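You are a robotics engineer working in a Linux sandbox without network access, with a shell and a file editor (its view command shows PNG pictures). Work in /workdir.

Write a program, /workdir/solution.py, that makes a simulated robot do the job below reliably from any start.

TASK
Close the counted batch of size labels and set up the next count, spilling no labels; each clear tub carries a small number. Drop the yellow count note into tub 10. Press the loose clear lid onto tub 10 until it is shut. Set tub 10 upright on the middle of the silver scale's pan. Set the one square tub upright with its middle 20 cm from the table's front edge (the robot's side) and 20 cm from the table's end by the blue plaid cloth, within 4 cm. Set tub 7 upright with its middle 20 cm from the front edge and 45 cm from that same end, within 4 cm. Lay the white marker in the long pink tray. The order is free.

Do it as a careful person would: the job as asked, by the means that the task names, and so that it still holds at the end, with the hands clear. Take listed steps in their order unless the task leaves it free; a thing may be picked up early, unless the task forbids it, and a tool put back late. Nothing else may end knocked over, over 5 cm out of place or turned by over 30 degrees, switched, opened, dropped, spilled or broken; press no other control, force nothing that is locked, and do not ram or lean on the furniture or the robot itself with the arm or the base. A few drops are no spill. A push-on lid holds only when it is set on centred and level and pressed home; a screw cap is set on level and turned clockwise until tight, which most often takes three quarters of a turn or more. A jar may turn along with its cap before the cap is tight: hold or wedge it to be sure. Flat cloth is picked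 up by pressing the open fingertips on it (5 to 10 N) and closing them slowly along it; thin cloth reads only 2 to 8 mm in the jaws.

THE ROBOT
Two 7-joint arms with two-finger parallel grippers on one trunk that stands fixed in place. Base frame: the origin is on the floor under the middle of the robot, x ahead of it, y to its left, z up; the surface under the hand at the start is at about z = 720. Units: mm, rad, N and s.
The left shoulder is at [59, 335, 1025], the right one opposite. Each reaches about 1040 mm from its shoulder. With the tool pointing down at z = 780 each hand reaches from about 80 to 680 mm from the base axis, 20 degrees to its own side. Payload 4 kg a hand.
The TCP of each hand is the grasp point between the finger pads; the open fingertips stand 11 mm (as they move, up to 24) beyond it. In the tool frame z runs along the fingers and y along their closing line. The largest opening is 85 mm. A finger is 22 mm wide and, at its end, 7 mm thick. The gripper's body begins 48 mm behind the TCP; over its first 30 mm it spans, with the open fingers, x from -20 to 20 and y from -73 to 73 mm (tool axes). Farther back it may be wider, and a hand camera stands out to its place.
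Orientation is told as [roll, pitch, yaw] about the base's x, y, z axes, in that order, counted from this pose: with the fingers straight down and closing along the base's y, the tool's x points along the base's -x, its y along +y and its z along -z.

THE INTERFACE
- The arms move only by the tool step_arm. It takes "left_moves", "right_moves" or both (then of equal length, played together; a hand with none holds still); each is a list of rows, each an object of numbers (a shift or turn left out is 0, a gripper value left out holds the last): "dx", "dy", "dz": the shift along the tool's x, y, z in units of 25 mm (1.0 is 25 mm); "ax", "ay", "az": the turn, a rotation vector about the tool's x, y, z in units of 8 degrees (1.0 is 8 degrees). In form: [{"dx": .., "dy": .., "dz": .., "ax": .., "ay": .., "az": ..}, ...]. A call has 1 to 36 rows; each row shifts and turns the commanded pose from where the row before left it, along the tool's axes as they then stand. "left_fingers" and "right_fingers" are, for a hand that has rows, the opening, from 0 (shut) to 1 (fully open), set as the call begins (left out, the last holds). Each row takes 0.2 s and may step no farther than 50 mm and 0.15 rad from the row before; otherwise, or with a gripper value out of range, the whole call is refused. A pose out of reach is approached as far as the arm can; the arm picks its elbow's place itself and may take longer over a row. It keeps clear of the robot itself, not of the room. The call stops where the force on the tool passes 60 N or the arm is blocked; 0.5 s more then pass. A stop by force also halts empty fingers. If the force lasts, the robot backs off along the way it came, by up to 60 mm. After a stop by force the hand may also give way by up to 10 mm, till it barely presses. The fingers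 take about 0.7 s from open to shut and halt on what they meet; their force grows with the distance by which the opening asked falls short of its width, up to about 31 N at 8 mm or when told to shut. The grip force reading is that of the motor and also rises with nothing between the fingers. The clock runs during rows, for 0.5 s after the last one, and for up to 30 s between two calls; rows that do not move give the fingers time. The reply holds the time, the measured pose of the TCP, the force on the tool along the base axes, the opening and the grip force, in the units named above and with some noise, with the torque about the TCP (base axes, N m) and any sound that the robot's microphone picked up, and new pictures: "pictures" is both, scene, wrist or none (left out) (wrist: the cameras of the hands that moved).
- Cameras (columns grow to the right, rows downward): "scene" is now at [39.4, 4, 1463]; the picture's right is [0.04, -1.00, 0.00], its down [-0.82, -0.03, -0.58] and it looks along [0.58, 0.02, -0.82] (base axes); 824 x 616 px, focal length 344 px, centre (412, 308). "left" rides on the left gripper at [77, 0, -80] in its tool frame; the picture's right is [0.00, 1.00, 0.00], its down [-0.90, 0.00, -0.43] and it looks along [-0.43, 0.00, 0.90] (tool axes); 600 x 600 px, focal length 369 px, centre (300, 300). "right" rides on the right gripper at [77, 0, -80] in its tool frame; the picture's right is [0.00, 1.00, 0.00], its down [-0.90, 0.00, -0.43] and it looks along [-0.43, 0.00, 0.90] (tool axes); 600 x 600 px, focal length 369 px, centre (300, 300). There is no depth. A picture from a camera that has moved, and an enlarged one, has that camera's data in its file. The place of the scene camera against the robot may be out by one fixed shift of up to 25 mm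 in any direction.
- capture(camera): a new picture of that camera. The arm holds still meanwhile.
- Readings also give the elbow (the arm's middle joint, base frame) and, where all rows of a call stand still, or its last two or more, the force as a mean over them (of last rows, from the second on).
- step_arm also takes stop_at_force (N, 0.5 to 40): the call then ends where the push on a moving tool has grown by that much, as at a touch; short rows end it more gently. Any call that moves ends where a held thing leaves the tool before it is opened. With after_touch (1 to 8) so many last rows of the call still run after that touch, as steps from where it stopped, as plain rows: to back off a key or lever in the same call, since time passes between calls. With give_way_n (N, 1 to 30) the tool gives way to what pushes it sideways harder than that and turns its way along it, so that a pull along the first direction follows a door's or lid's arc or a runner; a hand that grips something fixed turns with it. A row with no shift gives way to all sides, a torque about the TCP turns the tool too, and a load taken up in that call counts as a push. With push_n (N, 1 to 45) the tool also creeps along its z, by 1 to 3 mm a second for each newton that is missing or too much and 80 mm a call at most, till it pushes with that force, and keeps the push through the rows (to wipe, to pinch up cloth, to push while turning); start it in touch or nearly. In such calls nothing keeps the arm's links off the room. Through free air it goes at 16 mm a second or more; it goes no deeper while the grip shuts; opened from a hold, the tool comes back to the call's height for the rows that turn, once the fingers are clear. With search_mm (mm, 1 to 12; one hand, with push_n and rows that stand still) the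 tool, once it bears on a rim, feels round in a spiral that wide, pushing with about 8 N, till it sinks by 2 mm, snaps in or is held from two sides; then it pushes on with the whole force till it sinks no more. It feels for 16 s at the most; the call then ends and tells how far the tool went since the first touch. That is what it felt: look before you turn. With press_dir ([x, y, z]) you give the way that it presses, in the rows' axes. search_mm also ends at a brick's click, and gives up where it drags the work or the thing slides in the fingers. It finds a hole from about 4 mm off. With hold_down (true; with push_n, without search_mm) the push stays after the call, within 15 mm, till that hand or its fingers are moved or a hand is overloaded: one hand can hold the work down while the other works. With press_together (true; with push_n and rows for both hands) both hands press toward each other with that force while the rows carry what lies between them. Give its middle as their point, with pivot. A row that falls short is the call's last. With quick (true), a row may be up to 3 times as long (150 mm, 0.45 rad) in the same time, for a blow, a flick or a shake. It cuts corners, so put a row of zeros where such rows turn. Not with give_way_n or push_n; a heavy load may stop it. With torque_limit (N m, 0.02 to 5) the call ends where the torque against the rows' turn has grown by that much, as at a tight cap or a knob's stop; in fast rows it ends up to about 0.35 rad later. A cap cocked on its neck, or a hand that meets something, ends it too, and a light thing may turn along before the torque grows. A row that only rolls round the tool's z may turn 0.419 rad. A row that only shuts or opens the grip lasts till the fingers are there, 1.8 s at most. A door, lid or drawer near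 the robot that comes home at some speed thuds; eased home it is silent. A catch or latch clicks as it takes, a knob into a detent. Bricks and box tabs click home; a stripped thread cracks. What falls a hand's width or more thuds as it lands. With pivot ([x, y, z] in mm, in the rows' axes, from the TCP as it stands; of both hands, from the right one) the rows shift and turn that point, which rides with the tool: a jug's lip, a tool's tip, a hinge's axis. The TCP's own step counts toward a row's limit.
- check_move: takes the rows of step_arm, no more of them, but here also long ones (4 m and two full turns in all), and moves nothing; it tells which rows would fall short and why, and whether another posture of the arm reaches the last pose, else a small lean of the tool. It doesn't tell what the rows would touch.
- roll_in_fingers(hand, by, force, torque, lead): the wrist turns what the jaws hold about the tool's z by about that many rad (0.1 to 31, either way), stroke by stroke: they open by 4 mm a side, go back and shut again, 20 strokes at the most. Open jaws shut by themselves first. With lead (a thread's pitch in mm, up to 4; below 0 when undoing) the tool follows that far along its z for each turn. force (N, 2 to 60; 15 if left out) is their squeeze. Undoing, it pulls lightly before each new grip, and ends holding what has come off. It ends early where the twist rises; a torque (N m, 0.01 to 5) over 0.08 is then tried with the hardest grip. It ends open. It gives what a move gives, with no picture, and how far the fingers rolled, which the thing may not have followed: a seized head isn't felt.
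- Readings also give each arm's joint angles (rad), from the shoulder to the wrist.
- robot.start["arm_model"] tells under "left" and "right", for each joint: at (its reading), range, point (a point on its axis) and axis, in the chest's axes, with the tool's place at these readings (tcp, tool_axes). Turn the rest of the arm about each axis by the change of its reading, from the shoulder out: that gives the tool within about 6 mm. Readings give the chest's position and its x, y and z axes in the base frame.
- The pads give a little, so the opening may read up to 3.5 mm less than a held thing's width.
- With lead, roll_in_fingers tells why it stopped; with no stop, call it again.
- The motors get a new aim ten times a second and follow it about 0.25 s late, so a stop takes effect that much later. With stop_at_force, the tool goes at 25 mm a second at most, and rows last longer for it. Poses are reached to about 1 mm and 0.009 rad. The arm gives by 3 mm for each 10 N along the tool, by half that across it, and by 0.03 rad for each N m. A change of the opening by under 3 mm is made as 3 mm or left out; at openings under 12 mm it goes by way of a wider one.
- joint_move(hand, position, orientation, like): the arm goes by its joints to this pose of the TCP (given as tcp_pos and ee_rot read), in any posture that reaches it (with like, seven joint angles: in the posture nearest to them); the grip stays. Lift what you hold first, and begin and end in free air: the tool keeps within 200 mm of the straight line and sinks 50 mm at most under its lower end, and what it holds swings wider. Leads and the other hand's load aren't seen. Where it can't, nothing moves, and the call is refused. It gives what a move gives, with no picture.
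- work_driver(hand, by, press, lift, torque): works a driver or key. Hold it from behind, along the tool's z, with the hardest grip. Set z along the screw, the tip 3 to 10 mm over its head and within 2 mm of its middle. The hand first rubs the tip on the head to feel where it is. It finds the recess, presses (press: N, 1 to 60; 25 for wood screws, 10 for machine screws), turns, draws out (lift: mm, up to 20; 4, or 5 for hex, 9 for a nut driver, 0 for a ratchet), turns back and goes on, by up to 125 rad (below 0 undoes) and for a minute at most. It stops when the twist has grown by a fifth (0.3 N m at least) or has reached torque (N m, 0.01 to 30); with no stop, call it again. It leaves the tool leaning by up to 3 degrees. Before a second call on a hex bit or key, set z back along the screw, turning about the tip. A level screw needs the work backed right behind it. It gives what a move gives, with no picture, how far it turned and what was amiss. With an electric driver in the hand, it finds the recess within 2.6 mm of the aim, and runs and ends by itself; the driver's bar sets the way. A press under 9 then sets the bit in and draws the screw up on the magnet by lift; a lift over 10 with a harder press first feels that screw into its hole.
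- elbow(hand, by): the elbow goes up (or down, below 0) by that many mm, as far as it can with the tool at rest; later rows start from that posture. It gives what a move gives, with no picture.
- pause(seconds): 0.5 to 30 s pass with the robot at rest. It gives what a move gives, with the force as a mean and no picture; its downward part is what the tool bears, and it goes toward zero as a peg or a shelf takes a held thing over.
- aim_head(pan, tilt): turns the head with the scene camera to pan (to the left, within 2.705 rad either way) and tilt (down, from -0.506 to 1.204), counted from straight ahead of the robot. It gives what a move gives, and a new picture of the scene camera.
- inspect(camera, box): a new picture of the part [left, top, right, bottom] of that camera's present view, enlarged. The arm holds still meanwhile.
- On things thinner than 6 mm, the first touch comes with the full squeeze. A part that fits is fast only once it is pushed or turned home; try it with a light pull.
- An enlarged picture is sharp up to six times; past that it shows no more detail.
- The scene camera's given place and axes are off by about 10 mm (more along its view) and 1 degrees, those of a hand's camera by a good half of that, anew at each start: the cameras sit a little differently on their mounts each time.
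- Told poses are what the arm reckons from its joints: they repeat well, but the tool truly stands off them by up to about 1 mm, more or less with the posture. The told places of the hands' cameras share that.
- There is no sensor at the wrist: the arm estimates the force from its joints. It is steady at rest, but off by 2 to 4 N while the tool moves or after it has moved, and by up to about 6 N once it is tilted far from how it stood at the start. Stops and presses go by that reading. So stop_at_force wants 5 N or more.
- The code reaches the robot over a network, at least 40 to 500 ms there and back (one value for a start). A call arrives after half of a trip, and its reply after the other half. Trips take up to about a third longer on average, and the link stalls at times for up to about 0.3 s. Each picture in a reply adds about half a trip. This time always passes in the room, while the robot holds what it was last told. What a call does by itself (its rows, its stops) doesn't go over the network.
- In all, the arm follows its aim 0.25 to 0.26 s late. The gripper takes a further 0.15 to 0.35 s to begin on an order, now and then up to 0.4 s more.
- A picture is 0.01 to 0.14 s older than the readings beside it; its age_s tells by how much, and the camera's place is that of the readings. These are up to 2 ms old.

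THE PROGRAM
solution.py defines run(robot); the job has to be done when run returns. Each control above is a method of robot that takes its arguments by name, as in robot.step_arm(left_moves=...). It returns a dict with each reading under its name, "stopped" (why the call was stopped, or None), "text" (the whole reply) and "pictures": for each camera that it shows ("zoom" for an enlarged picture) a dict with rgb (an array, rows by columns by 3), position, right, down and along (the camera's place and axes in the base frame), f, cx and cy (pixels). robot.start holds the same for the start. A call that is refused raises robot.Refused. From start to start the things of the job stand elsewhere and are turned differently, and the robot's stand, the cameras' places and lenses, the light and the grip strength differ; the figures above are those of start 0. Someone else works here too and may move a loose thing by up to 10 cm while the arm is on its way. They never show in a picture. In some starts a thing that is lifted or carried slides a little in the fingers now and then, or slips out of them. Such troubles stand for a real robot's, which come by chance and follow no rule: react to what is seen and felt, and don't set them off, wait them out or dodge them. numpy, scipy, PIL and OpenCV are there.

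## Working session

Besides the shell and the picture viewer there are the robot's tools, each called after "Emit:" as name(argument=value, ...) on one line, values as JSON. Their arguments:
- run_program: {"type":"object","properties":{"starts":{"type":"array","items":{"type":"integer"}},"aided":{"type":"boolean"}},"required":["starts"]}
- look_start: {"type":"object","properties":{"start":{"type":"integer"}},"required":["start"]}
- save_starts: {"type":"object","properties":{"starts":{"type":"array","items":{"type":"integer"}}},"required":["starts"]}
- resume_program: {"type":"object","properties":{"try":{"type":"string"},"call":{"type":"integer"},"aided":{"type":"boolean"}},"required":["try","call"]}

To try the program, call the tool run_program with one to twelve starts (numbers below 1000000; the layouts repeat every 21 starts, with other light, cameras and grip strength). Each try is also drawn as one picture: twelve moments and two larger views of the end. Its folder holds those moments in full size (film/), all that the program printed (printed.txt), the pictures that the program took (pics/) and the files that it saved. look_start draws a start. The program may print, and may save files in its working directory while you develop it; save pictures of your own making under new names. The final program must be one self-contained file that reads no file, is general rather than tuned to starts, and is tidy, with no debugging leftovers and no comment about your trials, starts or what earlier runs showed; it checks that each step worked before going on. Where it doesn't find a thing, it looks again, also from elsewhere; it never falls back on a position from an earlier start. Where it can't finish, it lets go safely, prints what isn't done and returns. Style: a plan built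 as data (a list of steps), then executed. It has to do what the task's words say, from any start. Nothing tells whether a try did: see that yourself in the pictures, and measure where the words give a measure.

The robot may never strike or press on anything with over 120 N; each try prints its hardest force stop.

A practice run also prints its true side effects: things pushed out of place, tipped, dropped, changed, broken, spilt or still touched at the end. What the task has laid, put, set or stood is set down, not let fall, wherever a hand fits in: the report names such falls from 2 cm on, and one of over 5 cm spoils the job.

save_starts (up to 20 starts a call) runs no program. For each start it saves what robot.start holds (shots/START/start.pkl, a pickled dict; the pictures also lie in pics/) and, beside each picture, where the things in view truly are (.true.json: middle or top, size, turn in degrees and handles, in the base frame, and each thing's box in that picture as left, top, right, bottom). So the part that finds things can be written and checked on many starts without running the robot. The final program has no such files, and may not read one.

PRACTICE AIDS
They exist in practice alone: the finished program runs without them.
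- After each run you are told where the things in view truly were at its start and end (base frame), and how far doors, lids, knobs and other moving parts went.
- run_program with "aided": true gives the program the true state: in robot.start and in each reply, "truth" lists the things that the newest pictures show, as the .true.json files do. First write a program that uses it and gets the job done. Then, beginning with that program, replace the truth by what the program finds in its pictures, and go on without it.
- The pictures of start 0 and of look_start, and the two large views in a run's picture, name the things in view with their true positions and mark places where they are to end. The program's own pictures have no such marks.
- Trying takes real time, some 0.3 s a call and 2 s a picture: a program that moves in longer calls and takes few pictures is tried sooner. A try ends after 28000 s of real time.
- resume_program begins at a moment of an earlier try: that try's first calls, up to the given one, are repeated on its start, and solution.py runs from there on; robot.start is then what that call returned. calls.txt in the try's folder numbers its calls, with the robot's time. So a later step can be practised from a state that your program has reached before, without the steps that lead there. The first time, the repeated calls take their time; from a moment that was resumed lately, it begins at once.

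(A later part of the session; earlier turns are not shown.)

```bash
cd /workdir && cat dev/p2*.py
```

```text
# ---------------------------------------------------------------- pictures

def pale(r, g, b):
    return np.log(np.minimum(np.minimum(r, g), b) + 15)


def bright(r, g, b):
    return np.log((r + g + b) / 3 + 10)


def yellow(r, g, b):
    return 2.0 * (np.minimum(r, g) - b) / (np.maximum(r, g) + 15)


def pink(r, g, b):
    return np.clip(5 * np.minimum(b - g, r - b) / (r + 25), 0, 0.7)


def green(r, g, b):
    return (g - r) / (g + r + 20)


def grey(r, g, b):
    return (np.minimum(np.minimum(r, g), b) + 3) / (np.maximum(np.maximum(r, g), b) + 3)


def wooden(r, g, b):
    return np.maximum(r - g, 12) / 60


def gripper_parts(opening):
    """Corner points, in the tool frame, of convex parts that enclose the fingers."""
    half = opening / 2
    tip = math.sqrt(57.5 ** 2 - (half - 5.5) ** 2) - 33
    finger = [(11, half, tip), (11, half + 8, tip), (11, half, tip - 38), (11, half + 17, tip - 38)]
    links = [(18, half, tip - 38), (18, half + 28, tip - 38), (20, 0, -55), (20, 70, -55)]
    return [np.array([(sx * x, sy * y, z) for x, y, z in part for sx in (-1, 1)])
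            for part in (finger, links) for sy in (-1, 1)]


class View:
    """A picture with its camera's place, corrected by the mount, and the fingers left out."""

    def __init__(self, picture, mount=None, tool=None, opening=OPEN):
        self.rgb = picture["rgb"].astype(np.float32)
        self.focal = picture["f"]
        self.centre = np.array([picture["cx"], picture["cy"]]) - 0.5
        axes = np.array([picture["right"], picture["down"], picture["along"]], float).T
        self.camera = Pose(np.array(picture["position"], float), axes)
        if mount is not None:
            self.camera = self.camera @ mount
        self.hidden = np.zeros(self.rgb.shape[:2], np.uint8)
        for part in gripper_parts(opening) if tool is not None else ():
            hull = cv2.convexHull(self.pixels(tool.apply(part)).astype(np.int32))
            cv2.fillConvexPoly(self.hidden, hull, 1)
        self.hidden = cv2.dilate(self.hidden, np.ones((9, 9), np.uint8))
        self.cues = {}

    def pixels(self, points):
        local = self.camera.inverse().apply(points)
        return self.centre + self.focal * local[..., :2] / np.maximum(local[..., 2:], 1.0)

    def rays(self, pixels):
        """Unit directions in the camera's frame."""
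        rays = np.c_[(pixels - self.centre) / self.focal, np.ones(len(pixels))]
        return rays / np.linalg.norm(rays, axis=1, keepdims=True)

    def sample(self, cue, points):
        """The cue at a table of points; NaN where they are not in sight."""
        if cue not in self.cues:
            self.cues[cue] = np.where(self.hidden, np.nan, cue(*cv2.split(self.rgb)))
        pixels = np.clip(self.pixels(points), -9, 9999).astype(np.float32)
        return cv2.remap(self.cues[cue].astype(np.float32), pixels, None, cv2.INTER_LINEAR,
                         borderValue=float("nan"))

    def differs_from(self, other):
        """Whether more than a speck has changed against another picture from the same place."""
        change = cv2.blur(bright(*cv2.split(self.rgb)) - bright(*cv2.split(other.rgb)), (3, 3))
        return np.sum(abs(change - np.median(change)) > 0.45) > 450

    def grain(self, points):
        """Millimetres to a pixel at these points."""
        return np.linalg.norm(points - self.camera.p, axis=-1) / self.focal


def grid(xs, ys, z=0.0):
    return np.stack(np.broadcast_arrays(xs[:, None], ys[None, :], z), axis=-1)


def patch(views, cue, pose, xs, ys):
    """The median of a cue over a patch of a thing; NaN if it is not in sight."""
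    points = pose.apply(grid(np.linspace(*xs, 9), np.linspace(*ys, 7)))
    values = np.concatenate([view.sample(cue, points).ravel() for view in views])
    values = values[np.isfinite(values)]
    return float(np.median(values)) if len(values) > 10 else math.nan


def landmarks(view):
    """Small marks in the table's wood: their rough places, the rays to them, and their looks."""
    cell = 0.8
    table = grid(*(WORK_MIDDLE[k] + np.arange(-WORK_REACH[k], WORK_REACH[k], 10) for k in (0, 1)),
                 TABLE_Z)
    shown = table[(np.nan_to_num(view.sample(wooden, table)) > 0.4) & (view.grain(table) < 1.5)]
    marks = ()
    if len(shown) > 50:
        points = grid(*(np.arange(shown[:, k].min(), shown[:, k].max() + 10, cell) for k in (0, 1)),
                      TABLE_Z)
        wood = cv2.blur(np.nan_to_num(view.sample(wooden, points)), (5, 5)) > 0.4
        wood = cv2.erode(wood.astype(np.uint8), np.ones((15, 15), np.uint8))
        plan = np.nan_to_num(view.sample(bright, points), nan=4.5)
        plan = np.clip(128 + 300 * (plan - cv2.GaussianBlur(plan, (0, 0), 10)), 0, 255)
        sift = cv2.SIFT_create(3000, 3, 0.01, 12, 1.6, True)
        marks, looks = sift.detectAndCompute(plan.astype(np.uint8), wood)
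    if not marks:
        return np.zeros((0, 3)), np.zeros((0, 3)), np.zeros((0, 128), np.float32)
    places = points[0, 0] + cell * np.array([(mark.pt[1], mark.pt[0], 0) for mark in marks])
    return places, view.rays(view.pixels(places)), looks


def shared_marks(marks_a, marks_b):
    """The rays, from each of two views, to the marks that both show."""
    (places_a, rays_a, looks_a), (places_b, rays_b, looks_b) = marks_a, marks_b
    near = (cdist(places_a, places_b) < 70).astype(np.uint8)
    rivals = cv2.BFMatcher().knnMatch(looks_a, looks_b, k=2, mask=near) if near.any() else []
    best = [two[0] for two in rivals if len(two) == 2 and two[0].distance < 0.8 * two[1].distance]
    return rays_a[[pair.queryIdx for pair in best]], rays_b[[pair.trainIdx for pair in best]]


def crossing(camera_a, rays_a, camera_b, rays_b):
    """For pairs of rays: how far they pass each other, how high, and the sine of their angle."""
    a, b = rays_a @ camera_a.R.T, rays_b @ camera_b.R.T
    across, base = np.cross(a, b), camera_b.p - camera_a.p
    sine = np.linalg.norm(across, axis=1) + 1e-9
    along = np.sum(np.cross(base, b) * across, axis=1) / sine ** 2
    return across @ base / sine, camera_a.p[2] + along * a[:, 2] - TABLE_Z, sine


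def find_mounts(views, owners):
    """How each hand camera (owner 0 or 1) sits against its told place, from shared marks."""
    marks = [landmarks(view) for view in views]
    pairs = []
    for a, b in combinations(range(len(views)), 2):
        rays_a, rays_b = shared_marks(marks[a], marks[b])
        miss, height, sine = crossing(views[a].camera, rays_a, views[b].camera, rays_b)
        likely = (abs(miss) < 35) & (abs(height - 20) * sine < 45) & (sine > 0.08)
        pairs.append((a, rays_a[likely], b, rays_b[likely]))

    def mounts(x):
        return [Pose(own[:3], cv2.Rodrigues(np.radians(own[3:]))[0]) for own in x.reshape(2, 6)]

    def errors(x):
        both = mounts(x)
        cameras = [view.camera @ both[owner] for view, owner in zip(views, owners)]
        met = [crossing(cameras[a], rays_a, cameras[b], rays_b) for a, rays_a, b, rays_b in pairs]
        return np.concatenate([miss for miss, _, _ in met] + [h * s for _, h, s in met])

    x, limit = np.zeros(12), np.array([30.0, 30.0, 35.0, 3.0, 3.0, 3.0] * 2)
    for scale in (6, 2, 0.7):
        x = least_squares(errors, x, loss="cauchy", f_scale=scale, bounds=(-limit, limit),
                          x_scale=limit).x
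    agree = np.all(abs(errors(x).reshape(2, -1)) < 1.2, axis=0)
    seen_by = np.array([(owners[a], owners[b]) for a, rays, b, _ in pairs for _ in rays])
    if min(np.sum(np.any(seen_by[agree] == owner, axis=1)) for owner in range(2)) < 40:
        raise Trouble("the hand cameras' pictures do not agree with each other")
    return mounts(x)


# ---------------------------------------------------------------- finding outlines

@dataclass(frozen=True)
class Shape:
    """A thing as its outline from above: a rounded rectangle, long along its own x."""
    name: str
    length: float
    width: float
    corner: float
    height: float           # of the outline over what the thing stands on
    cue: object             # what is higher inside the outline than outside
    band: float = 0.0       # the width of the rim, if only that shows
    number: str = ""
    sure: float = 0.68      # the share of the outline that has to show
    in_sight: float = 0.75  # the share of it that a close look has in sight, glare aside
    blur: float = 0.7       # how far off the outline its edge may show, besides a pixel
    beyond: tuple = (0.0, 2.0)      # how far the body stands past the outline's ends, and over it

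    def outline(self):
        """Points along the outline and their outward normals."""
        points, normals = [], []
        for side in range(4):
            out, along = heading(90 * side), heading(90 * side + 90)
            size = np.array([self.length, self.width])[[side % 2, 1 - side % 2]]
            deep, wide = size / 2 - self.corner
            count = max(2, min(20, round(wide / 2.5)))
            for part in (np.arange(count) + 0.5) / count * 2 - 1:
                points.append((deep + self.corner) * out + part * wide * along)
                normals.append(out)
            for angle in (22.5, 45, 67.5) if self.corner > 10 else ():
                normals.append(heading(90 * side + angle))
                points.append(deep * out + wide * along + self.corner * normals[-1])
        return np.array(points), np.array(normals)

    def distance(self, pose, points):
        """How far points lie outside the thing's body."""
        local = pose.inverse().apply(points)
        core = np.array([self.length / 2 + self.beyond[0], self.width / 2]) - self.corner
        beside = np.linalg.norm(np.maximum(abs(local[..., :2]) - core, 0), axis=-1) - self.corner
        return np.maximum(beside, local[..., 2] - self.beyond[1])

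    def underside(self):
        body = replace(self, length=self.length + 2 * self.beyond[0])
        return body.outline()[0] - self.height * Z


def contrast(shape, sample):
    """How strongly the outline shows, from 0 to 1; sample(mm) gives the cue that far outside it."""
    inside = sample(-(shape.band / 2 or 3.5))
    step = inside - sample(3.0)
    if shape.band:
        step = np.minimum(step, inside - sample(-shape.band - 2.0) + 0.1)
    return np.tanh(np.maximum(step, -0.05) / 0.4)


def search(shape, views, middle, reach, yaws=(-90, 90), count=4):
    """The likeliest level places of the outline within reach (x, y) of the middle."""
    cell, bins = 2.0, 24
    points, normals = shape.outline()
    radius = np.linalg.norm(points, axis=1).max()
    border = int(radius / cell) + 2
    inner = (np.broadcast_to(reach, 2) / cell).astype(int)
    places = grid(*(middle[k] + cell * np.arange(-inner[k] - border, inner[k] + border + 1)
                    for k in range(2)), middle[2])
    shows = np.zeros((bins,) + places.shape[:2], np.float32)
    weights = np.zeros_like(shows)
    for view in views:
        plan = view.sample(shape.cue, places)
        weight = (view.grain(places) ** -3).astype(np.float32)
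        for k in range(bins):
            out = heading(k * 360 / bins) / cell
            value = contrast(shape, lambda mm: cv2.warpAffine(
                plan, np.array([[1, 0, -mm * out[1]], [0, 1, -mm * out[0]]]), plan.shape[::-1]))
            shows[k] += weight * np.nan_to_num(value)
            weights[k] += weight * np.isfinite(value)
    shows = np.where(weights > 0, shows / (weights + 1e-9), np.float32(0.15))
    best = np.full(2 * inner + 1, -1.0, np.float32)
    best_yaw = np.zeros_like(best)
    for yaw in np.arange(*yaws, min(8.0, math.degrees(4.0 / radius))):
        total = np.zeros_like(best)
        corners = np.rint(points @ turn(Z, yaw).T / cell).astype(int) + border
        for (i, j, _), normal in zip(corners, normals):
            k = round((bearing(normal) + yaw) * bins / 360) % bins
            total += shows[k, i:i + best.shape[0], j:j + best.shape[1]]
        best_yaw[total > best] = yaw
        best = np.maximum(best, total)
    found = []
    for _ in range(count):
        i, j = np.unravel_index(best.argmax(), best.shape)
        if best[i, j] > 0:
            found.append(level(places[i + border, j + border], best_yaw[i, j]))
        best[max(i - 12, 0):i + 13, max(j - 12, 0):j + 13] = 0
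    return found


FLAT, LOOSE = [0, 1, 5], [0, 1, 2, 3, 4, 5]     # the shifts and turns that a fit may change


def edge_offsets(shape, view, pose, slack):
    """For each point of the outline: how far outside it the edge shows, and how clearly."""
    points, normals = shape.outline()
    span = max(1, round(view.grain(pose.p) / 0.2))
    offsets = 0.2 * np.arange(-round(slack / 0.2) - 2 * span, round(slack / 0.2) + 2 * span + 1)
    across = points[:, None] + offsets[:, None] * normals[:, None]
    along = np.cross(Z, normals)[:, None]
    profile = np.mean([view.sample(shape.cue, pose.apply(across + mm * along))
                       for mm in (-1.5, 0, 1.5)], axis=0)
    out_of_sight = np.isnan(profile).any(axis=1)
    profile = cv2.blur(np.nan_to_num(profile), (span | 1, 1))
    profile[out_of_sight] = np.nan
    steps = (profile[:, :-2 * span] - profile[:, 2 * span:])[:, span:-span]
    offsets = offsets[2 * span:-2 * span]
    picks = np.nan_to_num(steps * (1 - 0.3 * (offsets / slack) ** 2)).argmax(axis=1)
    return offsets[picks], steps[np.arange(len(picks)), picks]


def fit(shape, views, pose, free=FLAT, slacks=(4.0, 2.5, 1.6, 1.6)):
    """The pose drawn onto the edges in the pictures."""
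    points, normals = shape.outline()
    for slack in slacks:
        rows, offsets, weights = [], [], []
        for view in views:
            offset, step = edge_offsets(shape, view, pose, slack)
            ray = points - pose.inverse().apply(view.camera.p)
            sense = normals - np.outer(np.sum(normals * ray, axis=1) / ray[:, 2], Z)
            rows.append(np.c_[sense, np.cross(points, sense) / 100][:, free])
            offsets.append(offset)
            weights.append(np.clip(np.nan_to_num(step) / 0.25, 0, 1) / view.grain(pose.p) ** 2)
        rows, offsets, weights = (np.concatenate(part) for part in (rows, offsets, weights))
        change, trust = np.zeros(6), weights
        for _ in range(8):
            normal = (rows.T * trust) @ rows + 0.05 * np.eye(len(free))
            change[free] = np.linalg.solve(normal, (rows.T * trust) @ offsets)
            trust = weights / (1 + ((rows @ change[free] - offsets) / (0.3 * slack)) ** 2) ** 2
        pose = pose @ Pose(change[:3], cv2.Rodrigues(change[3:] / 100)[0])
    return pose


def support(shape, views, pose):
    """The share of the outline in sight that has its edge in place, and the share in sight.

    An edge that is lost in glare counts as out of sight."""
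    points, normals = shape.outline()
    hits, weights = [], []
    for view in views:
        offset, step = edge_offsets(shape, view, pose, shape.blur + 2.3)
        grain = view.grain(pose.p)
        hits.append((abs(offset) < shape.blur + grain) & (np.nan_to_num(step) > 0.07))
        glare = view.sample(pale, pose.apply([points + 3 * normals]))[0] > pale(235, 235, 235)
        weights.append((np.isfinite(step) & (hits[-1] | ~glare)) / grain ** 3)
    hits, weights = np.array(hits), np.array(weights)
    seen = weights.sum(axis=0) > 0
    if not seen.any():
        return 0.0, 0.0
    shares = (hits * weights).sum(axis=0)[seen] / weights.sum(axis=0)[seen]
    return float(shares.mean()), float(seen.mean())


NOTE = Shape("the note", 46, 45.5, 0, 1, yellow, sure=0.55, blur=1.2)
LID = Shape("the lid", 161.5, 109.7, 22, 4, pale, band=10)
TUB_10 = Shape("tub 10", 158.6, 106.8, 20.5, 56.5, pale, band=4.5, number="10")
TUB_7 = Shape("tub 7", 158.4, 105.3, 20.5, 42.4, pale, band=4.5, number="7")
SQUARE_TUB = Shape("the square tub", 158.7, 158.7, 20.5, 71.2, pale, band=4.5, sure=0.64, blur=1.3)
SHUT_TUB = replace(LID, name="tub 10 with its lid", height=58, sure=0.5, in_sight=0.5)
SCALE = Shape("the scale", 219.5, 169, 20, 17.5, grey, sure=0.6, blur=2.0)
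TRAY = Shape("the tray", 420, 43, 7, 7.5, pink, beyond=(0, 3.5))
MARKER = Shape("the marker", 107, 14.4, 0, 7, pale, beyond=(30, 7))
LID_ON_TUB = 59.0           # the height of the loose lid's outline over the table
MARKER_IN_TRAY = 11.0
NOTE_YELLOW = 0.9
HALF_TURN = level((0, 0, 0), 180)


class TableCorner(Shape):
    """The front edge and one end of the table; x runs back along the end, width along the front."""

    def outline(self):
        front = [(0, part * self.width, 0) for part in np.linspace(0.04, 1, 40)]
        end = [(part * self.length, 0, 0) for part in np.linspace(0.04, 1, 40)]
        return np.array(front + end), np.array([-X] * 40 + [-np.sign(self.width) * Y] * 40)


def cloth_side(views):
    """+1 if the blue cloth lies to the robot's left, -1 if to its right."""
    votes = 0
    for view in views:
        r, g, b = cv2.split(cv2.blur(view.rgb, (9, 9)))
        rows, columns = np.nonzero((b > 1.3 * r + 3) & (b > g) & (view.hidden == 0))
        rays = view.rays(np.c_[columns, rows]) @ view.camera.R.T
        votes += np.sign(view.camera.p[1] + 400 * rays[:, 1]).sum()
    return 1 if votes >= 0 else -1


def has_wide_rim(views, pose):
    """Whether an even band runs inside the outline, as on the lid and not on an open tub."""
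    points, normals = LID.outline()
    across = pose.apply(points[:, None] - np.linspace(2, 9.5, 11)[:, None] * normals[:, None])
    spread = np.concatenate([np.ptp(view.sample(pale, across), axis=1) for view in views])
    return np.sum(spread < 0.28) > np.sum(spread >= 0.28)


def has_whole_rim(shape, views, pose):
    """Whether the rim is pale all the way round, not pieced together from other things' rims."""
    points, normals = shape.outline()
    across = pose.apply(points[:, None] - np.array([0.5, 2, 3.5])[:, None] * normals[:, None])
    balance = 0.0
    for view in views:
        rim = view.sample(pale, across).max(axis=1)
        rim = rim[np.isfinite(rim)]
        if len(rim):
            balance += np.sum((rim > np.percentile(rim, 75) - 0.35) - 0.9) / view.grain(pose.p) ** 3
    return balance > 0


def vetted(shape, views, pose):
    """The pose with its x toward the thing's telling end; None if its marks are not there."""
    ends = [pose, pose @ HALF_TURN]
    if shape is SCALE:
        display = [patch(views, green, end, (72, 100), (-25, 25)) for end in ends]
        return ends[int(display[1] > display[0])] if np.isfinite(display).all() else None
    if shape is MARKER:
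        caps = np.array([patch(views, bright, end, (57, 70), (-3, 3)) for end in ends])
        darker = np.nan_to_num(patch(views, pale, pose, (-25, 25), (-3, 3)) - caps)
        return ends[darker.argmax()] if darker.max() > 0.9 else None
    if shape is NOTE:
        return pose if patch(views, yellow, pose, (-15, 15), (-15, 15)) > NOTE_YELLOW else None
    if shape in (LID, SHUT_TUB):
        return pose if has_wide_rim(views, pose) else None
    if shape in (SQUARE_TUB, TUB_7):
        return pose if has_whole_rim(shape, views, pose) else None
    return pose


def sticker(shape, end):
    """The sticker's frame on the tub's end wall: x to the right and y down, seen from outside."""
    wall = turn(Y, 12) @ np.array([Y, -Z, -X]).T
    return end @ Pose(np.array([shape.length / 2 - 8, 0, -20]), wall)


def read_number(view, frame):
    """The number from 1 to 10 that shows on a sticker, or None."""
    cell = 0.4
    points = grid(np.arange(-18, 18, cell), np.arange(-16, 16, cell)).transpose(1, 0, 2)
    picture = view.sample(bright, frame.apply(points))
    picture = cv2.GaussianBlur(np.exp(np.nan_to_num(picture)), (0, 0), 0.7)
    scores = {}
    for number in map(str, range(1, 11)):
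        ink = np.zeros((120, 200), np.uint8)
        cv2.putText(ink, number, (20, 100), cv2.FONT_HERSHEY_SIMPLEX, 3.5, 255, 15)
        left, top, width, height = cv2.boundingRect(ink)
        ink = ink[top:top + height, left:left + width]
        scores[number] = -1.0
        for tall, narrow in product((7, 8, 9, 10, 11), (0.6, 0.75, 0.9)):
            size = round(tall * narrow * width / height / cell), round(tall / cell)
            paper = 255 - np.pad(cv2.resize(ink, size, interpolation=cv2.INTER_AREA), 4)
            paper = cv2.GaussianBlur(paper.astype(np.float32), (0, 0), 1.0)
            match = cv2.matchTemplate(picture, paper, cv2.TM_CCOEFF_NORMED)
            scores[number] = max(scores[number], float(match.max()))
    best = max(scores, key=scores.get)
    return best if scores[best] > 0.65 else None
```

```bash
cd /workdir && cat dev/p3*.py dev/p4*.py
```

```text
# ---------------------------------------------------------------- a hand

CAMERA = np.array([77.0, 0.0, -80.0])
SIGHT = turn(Y, -15) @ Z    # a line of sight of the hand camera that passes clear of the fingers


@cache
def hand_points(opening):
    """Points that fill out the fingers, the gripper's body and the camera, in the tool frame."""
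    body = np.array(list(product((-38, 38), (-55, 55), (-80, -150))))
    camera = CAMERA + np.array(list(product((-25, 25), (-48, 48), (-30, 16))))
    points = [a + part * (b - a) for corners in gripper_parts(opening) + [body, camera]
              for a, b in combinations(corners, 2) for part in (0, 0.5, 1)]
    return np.unique(np.round(points), axis=0)


def spaced(route, mm, degrees):
    """The poses of a route, filled in to no more than this far apart."""
    poses = [route[0]]
    for a, b in zip(route, route[1:]):
        count = max(1, math.ceil(max(np.divide(a.gap(b), (mm, degrees)))))
        poses += [a.toward(b, (k + 1) / count) for k in range(count)]
    return poses


class Hand:
    def __init__(self, link, side):
        self.link, self.side = link, side
        self.sign = 1 if side == "left" else -1
        self.arm = Kinematics(link.robot.start, side)
        self.shoulder = np.array([59.0, 335.0 * self.sign, 1025.0])
        self.rest = Pose(np.array([400.0, 520.0 * self.sign, 1040.0]), down(90 * self.sign))
        self.mount = None
        self.taken_at = None        # where the hand closed on what it holds

    @property
    def pose(self):
        readings = self.link.readings
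        axes = Rotation.from_euler("xyz", readings[f"{self.side}_ee_rot"]).as_matrix()
        return Pose(np.array(readings[f"{self.side}_tcp_pos"], float), axes @ FINGERS_DOWN)

    @property
    def opening(self):
        return min(max(self.link.readings[f"{self.side}_grip_width"], 0.0), OPEN)

    def step(self, rows, opening=None, **options):
        options[f"{self.side}_moves"] = rows
        if opening is not None:
            options[f"{self.side}_fingers"] = opening / OPEN
        reply = self.link("step_arm", **options)
        if "left the tool" in (reply["stopped"] or ""):
            self.taken_at = None
            raise Trouble(f"what the {self.side} hand held has left its fingers")
        return reply

    def follow(self, route, stride, **options):
        """Moves in straight lines, stride mm to a row; tells why it stopped, or None."""
        poses = spaced([self.pose, *route], stride, min(7.0, max(2.0, stride / 4)))
        steps = [a.inverse() @ b for a, b in zip(poses, poses[1:])]
        rows = [dict(zip(("dx", "dy", "dz", "ax", "ay", "az"),
                         np.r_[step.p / 25, np.degrees(rotvec(step.R)) / 8].tolist()))
                for step in steps]
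        for first in range(0, len(rows), 36):
            stopped = self.step(rows[first:first + 36], **options)["stopped"]
            if stopped:
                return stopped
        return None

    def move(self, *route, stride=35, **options):
        stopped = self.follow(route, stride, **options)
        if stopped:
            raise Trouble(f"the {self.side} hand met something: {stopped}")
        if self.pose.gap(route[-1])[0] > 8:
            raise Trouble(f"the {self.side} hand did not get where it was sent")

    def settle(self, goal):
        for _ in range(3):
            if max(np.divide(self.pose.gap(goal), (0.6, 0.4))) > 1:
                self.move(goal, stride=10)

    def lower(self, goal, early):
        """Goes slowly down to the goal or to a touch, and gives how far above the goal it ended.

        A touch that comes more than early mm too soon is felt for once more."""
        for _ in range(2):
            self.follow([goal], 2.5, stop_at_force=5)
            short = self.pose.p[2] - goal.p[2]
            if short < early:
                break
        return short

    def feel(self, expected):
        """Brings the fingertips onto the surface that they should meet at about this pose."""
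        self.move(expected.shifted(6 * Z), stride=10, stop_at_force=8)
        if not 1.5 < self.lower(expected.shifted(-6 * Z), early=10) < 10:
            raise Trouble(f"the {self.side} hand did not feel the surface where it should be")

    def grip(self, opening):
        self.step([{}], opening)
        self.step([{}])
        return self.opening

    def rise(self):
        """Draws the hand back along its fingers, and up to the height for travel."""
        here = self.pose
        if here.p[2] < TRAVEL_Z - 5:
            out = here.backed(min(60.0, TRAVEL_Z - here.p[2]))
            routes = [[out, Pose(at_height(out.p, TRAVEL_Z) - inward * heading(bearing(
                out.p - self.shoulder)), out.R)] for inward in (0, 40, 80)]
            self.follow(max(routes, key=lambda route: min(self.arm.margin(route), 0.1)), 35)

    def travel(self, goal, opening=OPEN):
        """Takes the hand over everything to a pose in free air; what it holds, it keeps."""
        mm, degrees = self.pose.gap(goal)
        low = min(self.pose.p[2], goal.p[2]) < TABLE_Z + 125
        if mm > (30 if low else 150) or degrees > 25 or self.arm.margin([self.pose, goal]) < 0.1:
            self.rise()
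            self.swing(Pose(at_height(goal.p, max(goal.p[2], TRAVEL_Z)), goal.R))
        if self.taken_at is None and abs(self.opening - opening) > 3:
            self.step([{}], opening)
        if max(np.divide(self.pose.gap(goal), (3, 2))) > 1:
            self.move(goal)

    def swing(self, goal):
        posture = self.arm.posture(goal)
        angles = Rotation.from_matrix(goal.R @ FINGERS_DOWN).as_euler("xyz")
        like = {} if posture is None else {"like": posture.tolist()}
        reply = self.link("joint_move", hand=self.side, position=goal.p.tolist(),
                          orientation=angles.tolist(), **like)
        if reply["stopped"]:
            raise Trouble(f"the {self.side} arm was stopped: {reply['stopped']}")

    def reaches(self, route, margin=0.15):
        """Whether the arm can come down to the route's first pose and follow it."""
        first = route[0]
        above = Pose(at_height(first.p, max(first.p[2], TRAVEL_Z)), first.R)
        return self.arm.margin([above, *route]) > margin

    def vantage(self, point, distance, yaw=None, ray=-Z, slants=(0, 12, 24, 36)):
        """A pose within reach in which the camera sees the point, if may be along the ray."""
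        yaw = self.pose.facing if yaw is None else yaw
        outward = heading(bearing(point - self.shoulder))
        options = []
        for slant, roll in product(slants, range(0, 360, 20)):
            sight = turn(np.cross(outward, Z), slant) @ ray
            upright = down(roll)
            axes = Rotation.align_vectors([sight], [upright @ SIGHT])[0].as_matrix() @ upright
            pose = Pose(point - distance * sight - axes @ CAMERA, axes)
            cost = slant / 8 + pose.tilt / 12 + abs(wrap(pose.facing - yaw)) / 80
            options.append((cost, pose))
        for _, pose in sorted(options, key=lambda option: option[0]):
            if pose.p[2] > TABLE_Z + 125 and self.reaches([pose], 0.25):
                return pose
        raise Trouble(f"the {self.side} hand cannot get a view of that place")

    def capture(self):
        picture = self.link("capture", camera=self.side)["pictures"][self.side]
        return picture, self.pose, self.opening

    def look(self):
        picture, tool, opening = self.capture()
        return View(picture, self.mount, tool, opening)

    def wait_for_rest(self):
        """Waits a minute at most for the picture to stay the same; gives it, and whether it did."""
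        earlier, same = self.look(), 0
        for _ in range(15):
            self.link("pause", seconds=4)
            view = self.look()
            earlier, same = (view, 0) if view.differs_from(earlier) else (earlier, same + 1)
            if same == 4:
                break
        return [view], same == 4

    def magnify(self, point, half=45):
        """An enlarged view of the place around a point."""
        readings = View(self.link.readings["pictures"][self.side], self.mount)
        column, row = np.clip(readings.pixels(point), half, 600 - half).astype(int).tolist()
        box = [column - half, row - half, column + half, row + half]
        return View(self.link("inspect", camera=self.side, box=box)["pictures"]["zoom"], self.mount)

    def put_back(self):
        """Brings what is held down again where it was taken."""
        if self.taken_at is not None:
            origin, self.taken_at = self.taken_at, None
            over = Pose(at_height(origin.p, max(self.pose.p[2], origin.p[2] + 15)), origin.R)
            self.follow([over], 15, stop_at_force=8)
            self.lower(Pose(at_height(self.pose.p, origin.p[2]), self.pose.R), early=4)


# ---------------------------------------------------------------- keeping track of the things

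THINGS = (NOTE, LID, TUB_10, TUB_7, SQUARE_TUB, SCALE, TRAY, MARKER)
# Looks at the table for each hand: ahead, to its own side, the camera's distance, the hand's yaw.
SURVEY = ((430, 330, 400, 100), (520, 170, 270, 40), (480, 40, 380, 100),
          (620, -50, 270, 140), (740, 90, 360, 180), (720, 340, 380, 170))
CLOSE = 230.0
STRAYS = 320.0              # a tub once seen close is not sought farther than this from there


def match(shape, views, guess, in_sight, loose=False):
    """The outline fitted near the guess, and how well the pictures bear it out.

    in_sight is the part of it that ought to be seen; a loose one may also lean or lie higher."""
    pose = fit(shape, views, guess)
    share, seen = support(shape, views, pose)
    if loose and shape.band and share < 0.8:
        free = fit(shape, views, pose, LOOSE, (5.0, 4.0, 3.0, 2.0, 1.6, 1.6))
        free_share, free_seen = support(shape, views, free)
        rise = abs(free.p[2] - guess.p[2])
        if free_share > max(share + 0.15, 0.85) and rise < 25:
            flat = level(at_height(free.p, guess.p[2]), free.yaw)
            pose, share, seen = flat if free.tilt < 5 and rise < 7 else free, free_share, free_seen
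    pose = vetted(shape, views, pose)
    return pose, 0.0 if pose is None else share * min(1.0, seen / in_sight)


def match_around(shape, views, known, in_sight):
    """The best match for a level thing that may have slid or turned a little."""
    guesses = search(shape, views, known.p, 70, (known.yaw - 44, known.yaw + 44), count=2)
    return max((match(shape, views, guess, in_sight) for guess in (known, *guesses)),
               key=lambda found: found[1])


class World:
    """Both hands, and where the things were last seen."""

    def __init__(self, robot):
        self.link = Link(robot)
        self.hands = [Hand(self.link, "left"), Hand(self.link, "right")]
        self.where = {}
        self.known_at = {}          # where each thing was last seen close, or set down
        self.carried = None         # the thing in the working hand, and the tool in its frame
        self.note_dropped = False
        self.corner = None          # the table's corner by the cloth, and its pose
        self.table = None
        self.side = 1
        self.working = None
        self.last_view = None
        self.acts = 0
        self.troubles = (Trouble, robot.Refused)

    def use(self, hand):
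        """Makes room for this hand."""
        if self.working not in (None, hand):
            self.working.travel(self.working.rest)
        self.working = hand
        return hand

    def park(self):
        self.use(None)

    def is_parked(self):
        return self.working is None

    def hand_for(self, point):
        """The hand at work if the point is not far over on the other side, else the nearer one."""
        if self.working is not None and point[1] * self.working.sign > -80:
            return self.working
        return self.hands[int(point[1] < 0)]

    def survey(self):
        """Views of the whole work place; the first ones also calibrate the hand cameras."""
        shots = []
        for hand, (ahead, aside, distance, yaw) in product(self.hands, SURVEY):
            point = np.array([ahead, aside * hand.sign, TABLE_Z])
            self.use(hand).travel(hand.vantage(point, distance, yaw * hand.sign))
            shots.append((hand, *hand.capture()))
        if self.hands[0].mount is None:
            self.hands[0].mount, self.hands[1].mount = find_mounts(
                [View(shot[1]) for shot in shots], [self.hands.index(shot[0]) for shot in shots])
        return [View(picture, hand.mount, tool, opening) for hand, picture, tool, opening in shots]

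    def take_stock(self):
        for hand in self.hands:
            hand.rise()
            hand.swing(hand.rest)
        views = self.survey()
        self.side = cloth_side(views)
        self.corner = TableCorner("the table", 280, -450 * self.side, 0, 0, wooden)
        front_quarter = np.array([330, 480 * self.side, TABLE_Z])
        guesses = search(self.corner, views, front_quarter, 200, (-20, 20))
        self.table, share = match(self.corner, views, guesses[0], 0.6) if guesses else (None, 0.0)
        if share < 0.4:
            raise Trouble("the table's corner is not to be seen")
        for shape in THINGS:
            for lead in self.candidates(shape, views)[:1]:
                self.where[shape] = lead

    def has_stock(self):
        return bool(self.where)

    def candidates(self, shape, views):
        """The places on the table where the thing may be, the clearer and nearer ones first."""
        guesses = search(shape, views, WORK_MIDDLE + shape.height * Z, WORK_REACH, count=8)
        matches = [match(shape, views, guess, in_sight=1.0) for guess in guesses
                   if min(self.from_edges(guess.p)) > -20]
        matches = [(pose, share) for pose, share in matches if share > 0.35]
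        matches.sort(key=lambda found: max(norm(found[0].p[:2]), 850) / 1500 - found[1])
        return [pose for pose, _ in matches[:5]]

    def leads(self, shape):
        if shape in self.where:
            yield self.where[shape]
        for lead in self.candidates(shape, self.survey()):
            known = shape.band and shape in self.known_at
            if not known or norm(lead.p - self.where[shape].p) < STRAYS:
                yield lead

    def look_at(self, shape, pose, hand=None, aslant=False):
        """A close view, from above or aslant; the tray is to lie across the picture."""
        hand = self.use(hand or self.hand_for(pose.p))
        yaw = hand.pose.facing + 120 * aslant
        if shape is TRAY:
            yaw += wrap(pose.yaw + 90 - yaw, 180)
        distance = max(CLOSE, 0.8 * shape.length) + 40 * aslant
        hand.travel(hand.vantage(pose.p, distance, yaw, turn(X, -20 * aslant * hand.sign) @ -Z))
        self.last_view = hand.look()
        return self.last_view

    def heights(self, shape):
        """The heights at which the outline may be: on the table, or where the thing may stand."""
        others = {LID: [LID_ON_TUB], SHUT_TUB: [SCALE.height + SHUT_TUB.height],
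                  MARKER: [MARKER_IN_TRAY]}
        return [TABLE_Z + height for height in [shape.height] + others.get(shape, [])]

    def is_borne(self, shape, pose):
        """Whether the height goes with the place: the shut tub stands high only on the scale."""
        if shape is not SHUT_TUB or SCALE not in self.where:
            return True
        over_scale = SCALE.distance(self.where[SCALE], at_height(pose.p, TABLE_Z)) < 0
        return over_scale == (pose.p[2] > TABLE_Z + shape.height + 8)

    def examine(self, shape, lead, hand, aslant):
        """The thing's pose from a close look near the lead, or None."""
        for _ in range(3):
            views = [self.look_at(shape, lead, hand, aslant)]
            pose, share = match(shape, views, lead, shape.in_sight)
            if share < 0.88:
                guesses = [guess for z in self.heights(shape)
                           for guess in search(shape, views, at_height(lead.p, z), 125, count=2)]
                others = [match(shape, views, guess, shape.in_sight, loose=True)
                          for guess in guesses if self.is_borne(shape, guess)]
                pose, share = max([(pose, share), *others], key=lambda found: found[1])
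            if share < 0.5 or norm(pose.p - lead.p) < 30:
                return pose if share > shape.sure else None
            lead = pose
        return None

    def locate(self, shape, hand=None):
        """Where the thing is now; if need be it is sought from other sides and all over."""
        unread = []
        for lead in self.leads(shape):
            pose = self.examine(shape, lead, hand, False) or self.examine(shape, lead, hand, True)
            number = pose and self.number_on(shape, pose)
            if number == shape.number:
                return self.note_place(shape, pose)
            if pose and not number:
                unread.append(pose)
        if not unread:
            raise Blocked(f"{shape.name} is not to be seen")
        print(f"No number can be read on what looks like {shape.name}.")
        return self.note_place(shape, unread[0])

    def note_place(self, shape, pose):
        if shape is SCALE and shape in self.known_at and pose.gap(self.where[shape])[1] > 90:
            pose = pose @ HALF_TURN     # its display may be covered by now
        self.where[shape] = pose
        self.known_at[shape] = pose.p
        return pose

    def number_on(self, shape, pose):
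        """The number on a tub's stickers, unless it was read in this place; None if illegible."""
        unmoved = shape in self.known_at and norm(self.known_at[shape] - pose.p) < 40
        if unmoved or not shape.number:
            return shape.number
        hand, numbers = self.working, []
        frames = [sticker(shape, end) for end in (pose, pose @ HALF_TURN)]
        frames.sort(key=lambda frame: norm(frame.p - hand.shoulder))
        for aside, frame in product((0, 35, -35), frames):
            ray = (heading(bearing(frame.R[:, 2]) + aside) - 1.1 * Z) / math.hypot(1, 1.1)
            try:
                vantage = hand.vantage(frame.p, 290, ray=ray, slants=(0, 12))
            except Trouble:
                continue
            hand.travel(vantage)
            hand.look()
            numbers += filter(None, [read_number(hand.magnify(frame.p), frame)])
            if shape.number in numbers or len(numbers) > 1:
                break
        return numbers[-1] if numbers else None

    def is_still_there(self, shape, hand):
        """A last look from where the hand is; what is still in its place is noted more exactly."""
        known = self.where[shape]
        pose, share = match(shape, [hand.look()], known, in_sight=0.45, loose=True)
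        if (share < shape.sure - 0.1 or norm((pose.p - known.p)[:2]) > 4
                or abs(wrap(pose.yaw - known.yaw)) > 4):
            return False
        self.where[shape] = pose
        return True

    def confirm(self, shape, hand):
        if not self.is_still_there(shape, hand):
            raise Trouble(f"{shape.name} is no longer where it was")
        return self.where[shape]

    def let_go(self):
        """After a trouble: puts back what is still held, notes where it was left, gets clear."""
        hand, carried, self.carried = self.working, self.carried, None
        if hand is None:
            return
        hand.put_back()
        if carried is not None:
            shape, hold = carried
            left = hand.pose @ hold.inverse()
            self.where[shape] = level(at_height(left.p, TABLE_Z + shape.height), left.yaw)
        if hand.opening < 20:
            hand.grip(hand.opening + 12)
        hand.rise()

    def room(self, points, apart_from=()):
        """How far these points stay from the known things."""
        return min((float(shape.distance(pose, points).min()) for shape, pose in self.where.items()
                    if shape not in (NOTE, *apart_from)), default=math.inf)

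    def under(self, shape, pose):
        """The other things that this one touches in that pose."""
        underside = pose.apply(shape.underside())
        return [other for other, place in self.where.items()
                if other is not shape and other.distance(place, underside).min() < 2]

    def hand_room(self, route, opening, apart_from=()):
        swept = [pose.apply(hand_points(opening)) for pose in spaced(route, 25, 10)]
        return self.room(np.array(swept), apart_from)

    def on_table(self, from_front, from_end, height=0.0):
        return self.table.apply([from_front, -from_end * self.side, height])

    def from_edges(self, point):
        """How far a point lies from the table's front edge, and from its end by the cloth."""
        return self.table.inverse().apply(point)[:2] * (1, -self.side)
```

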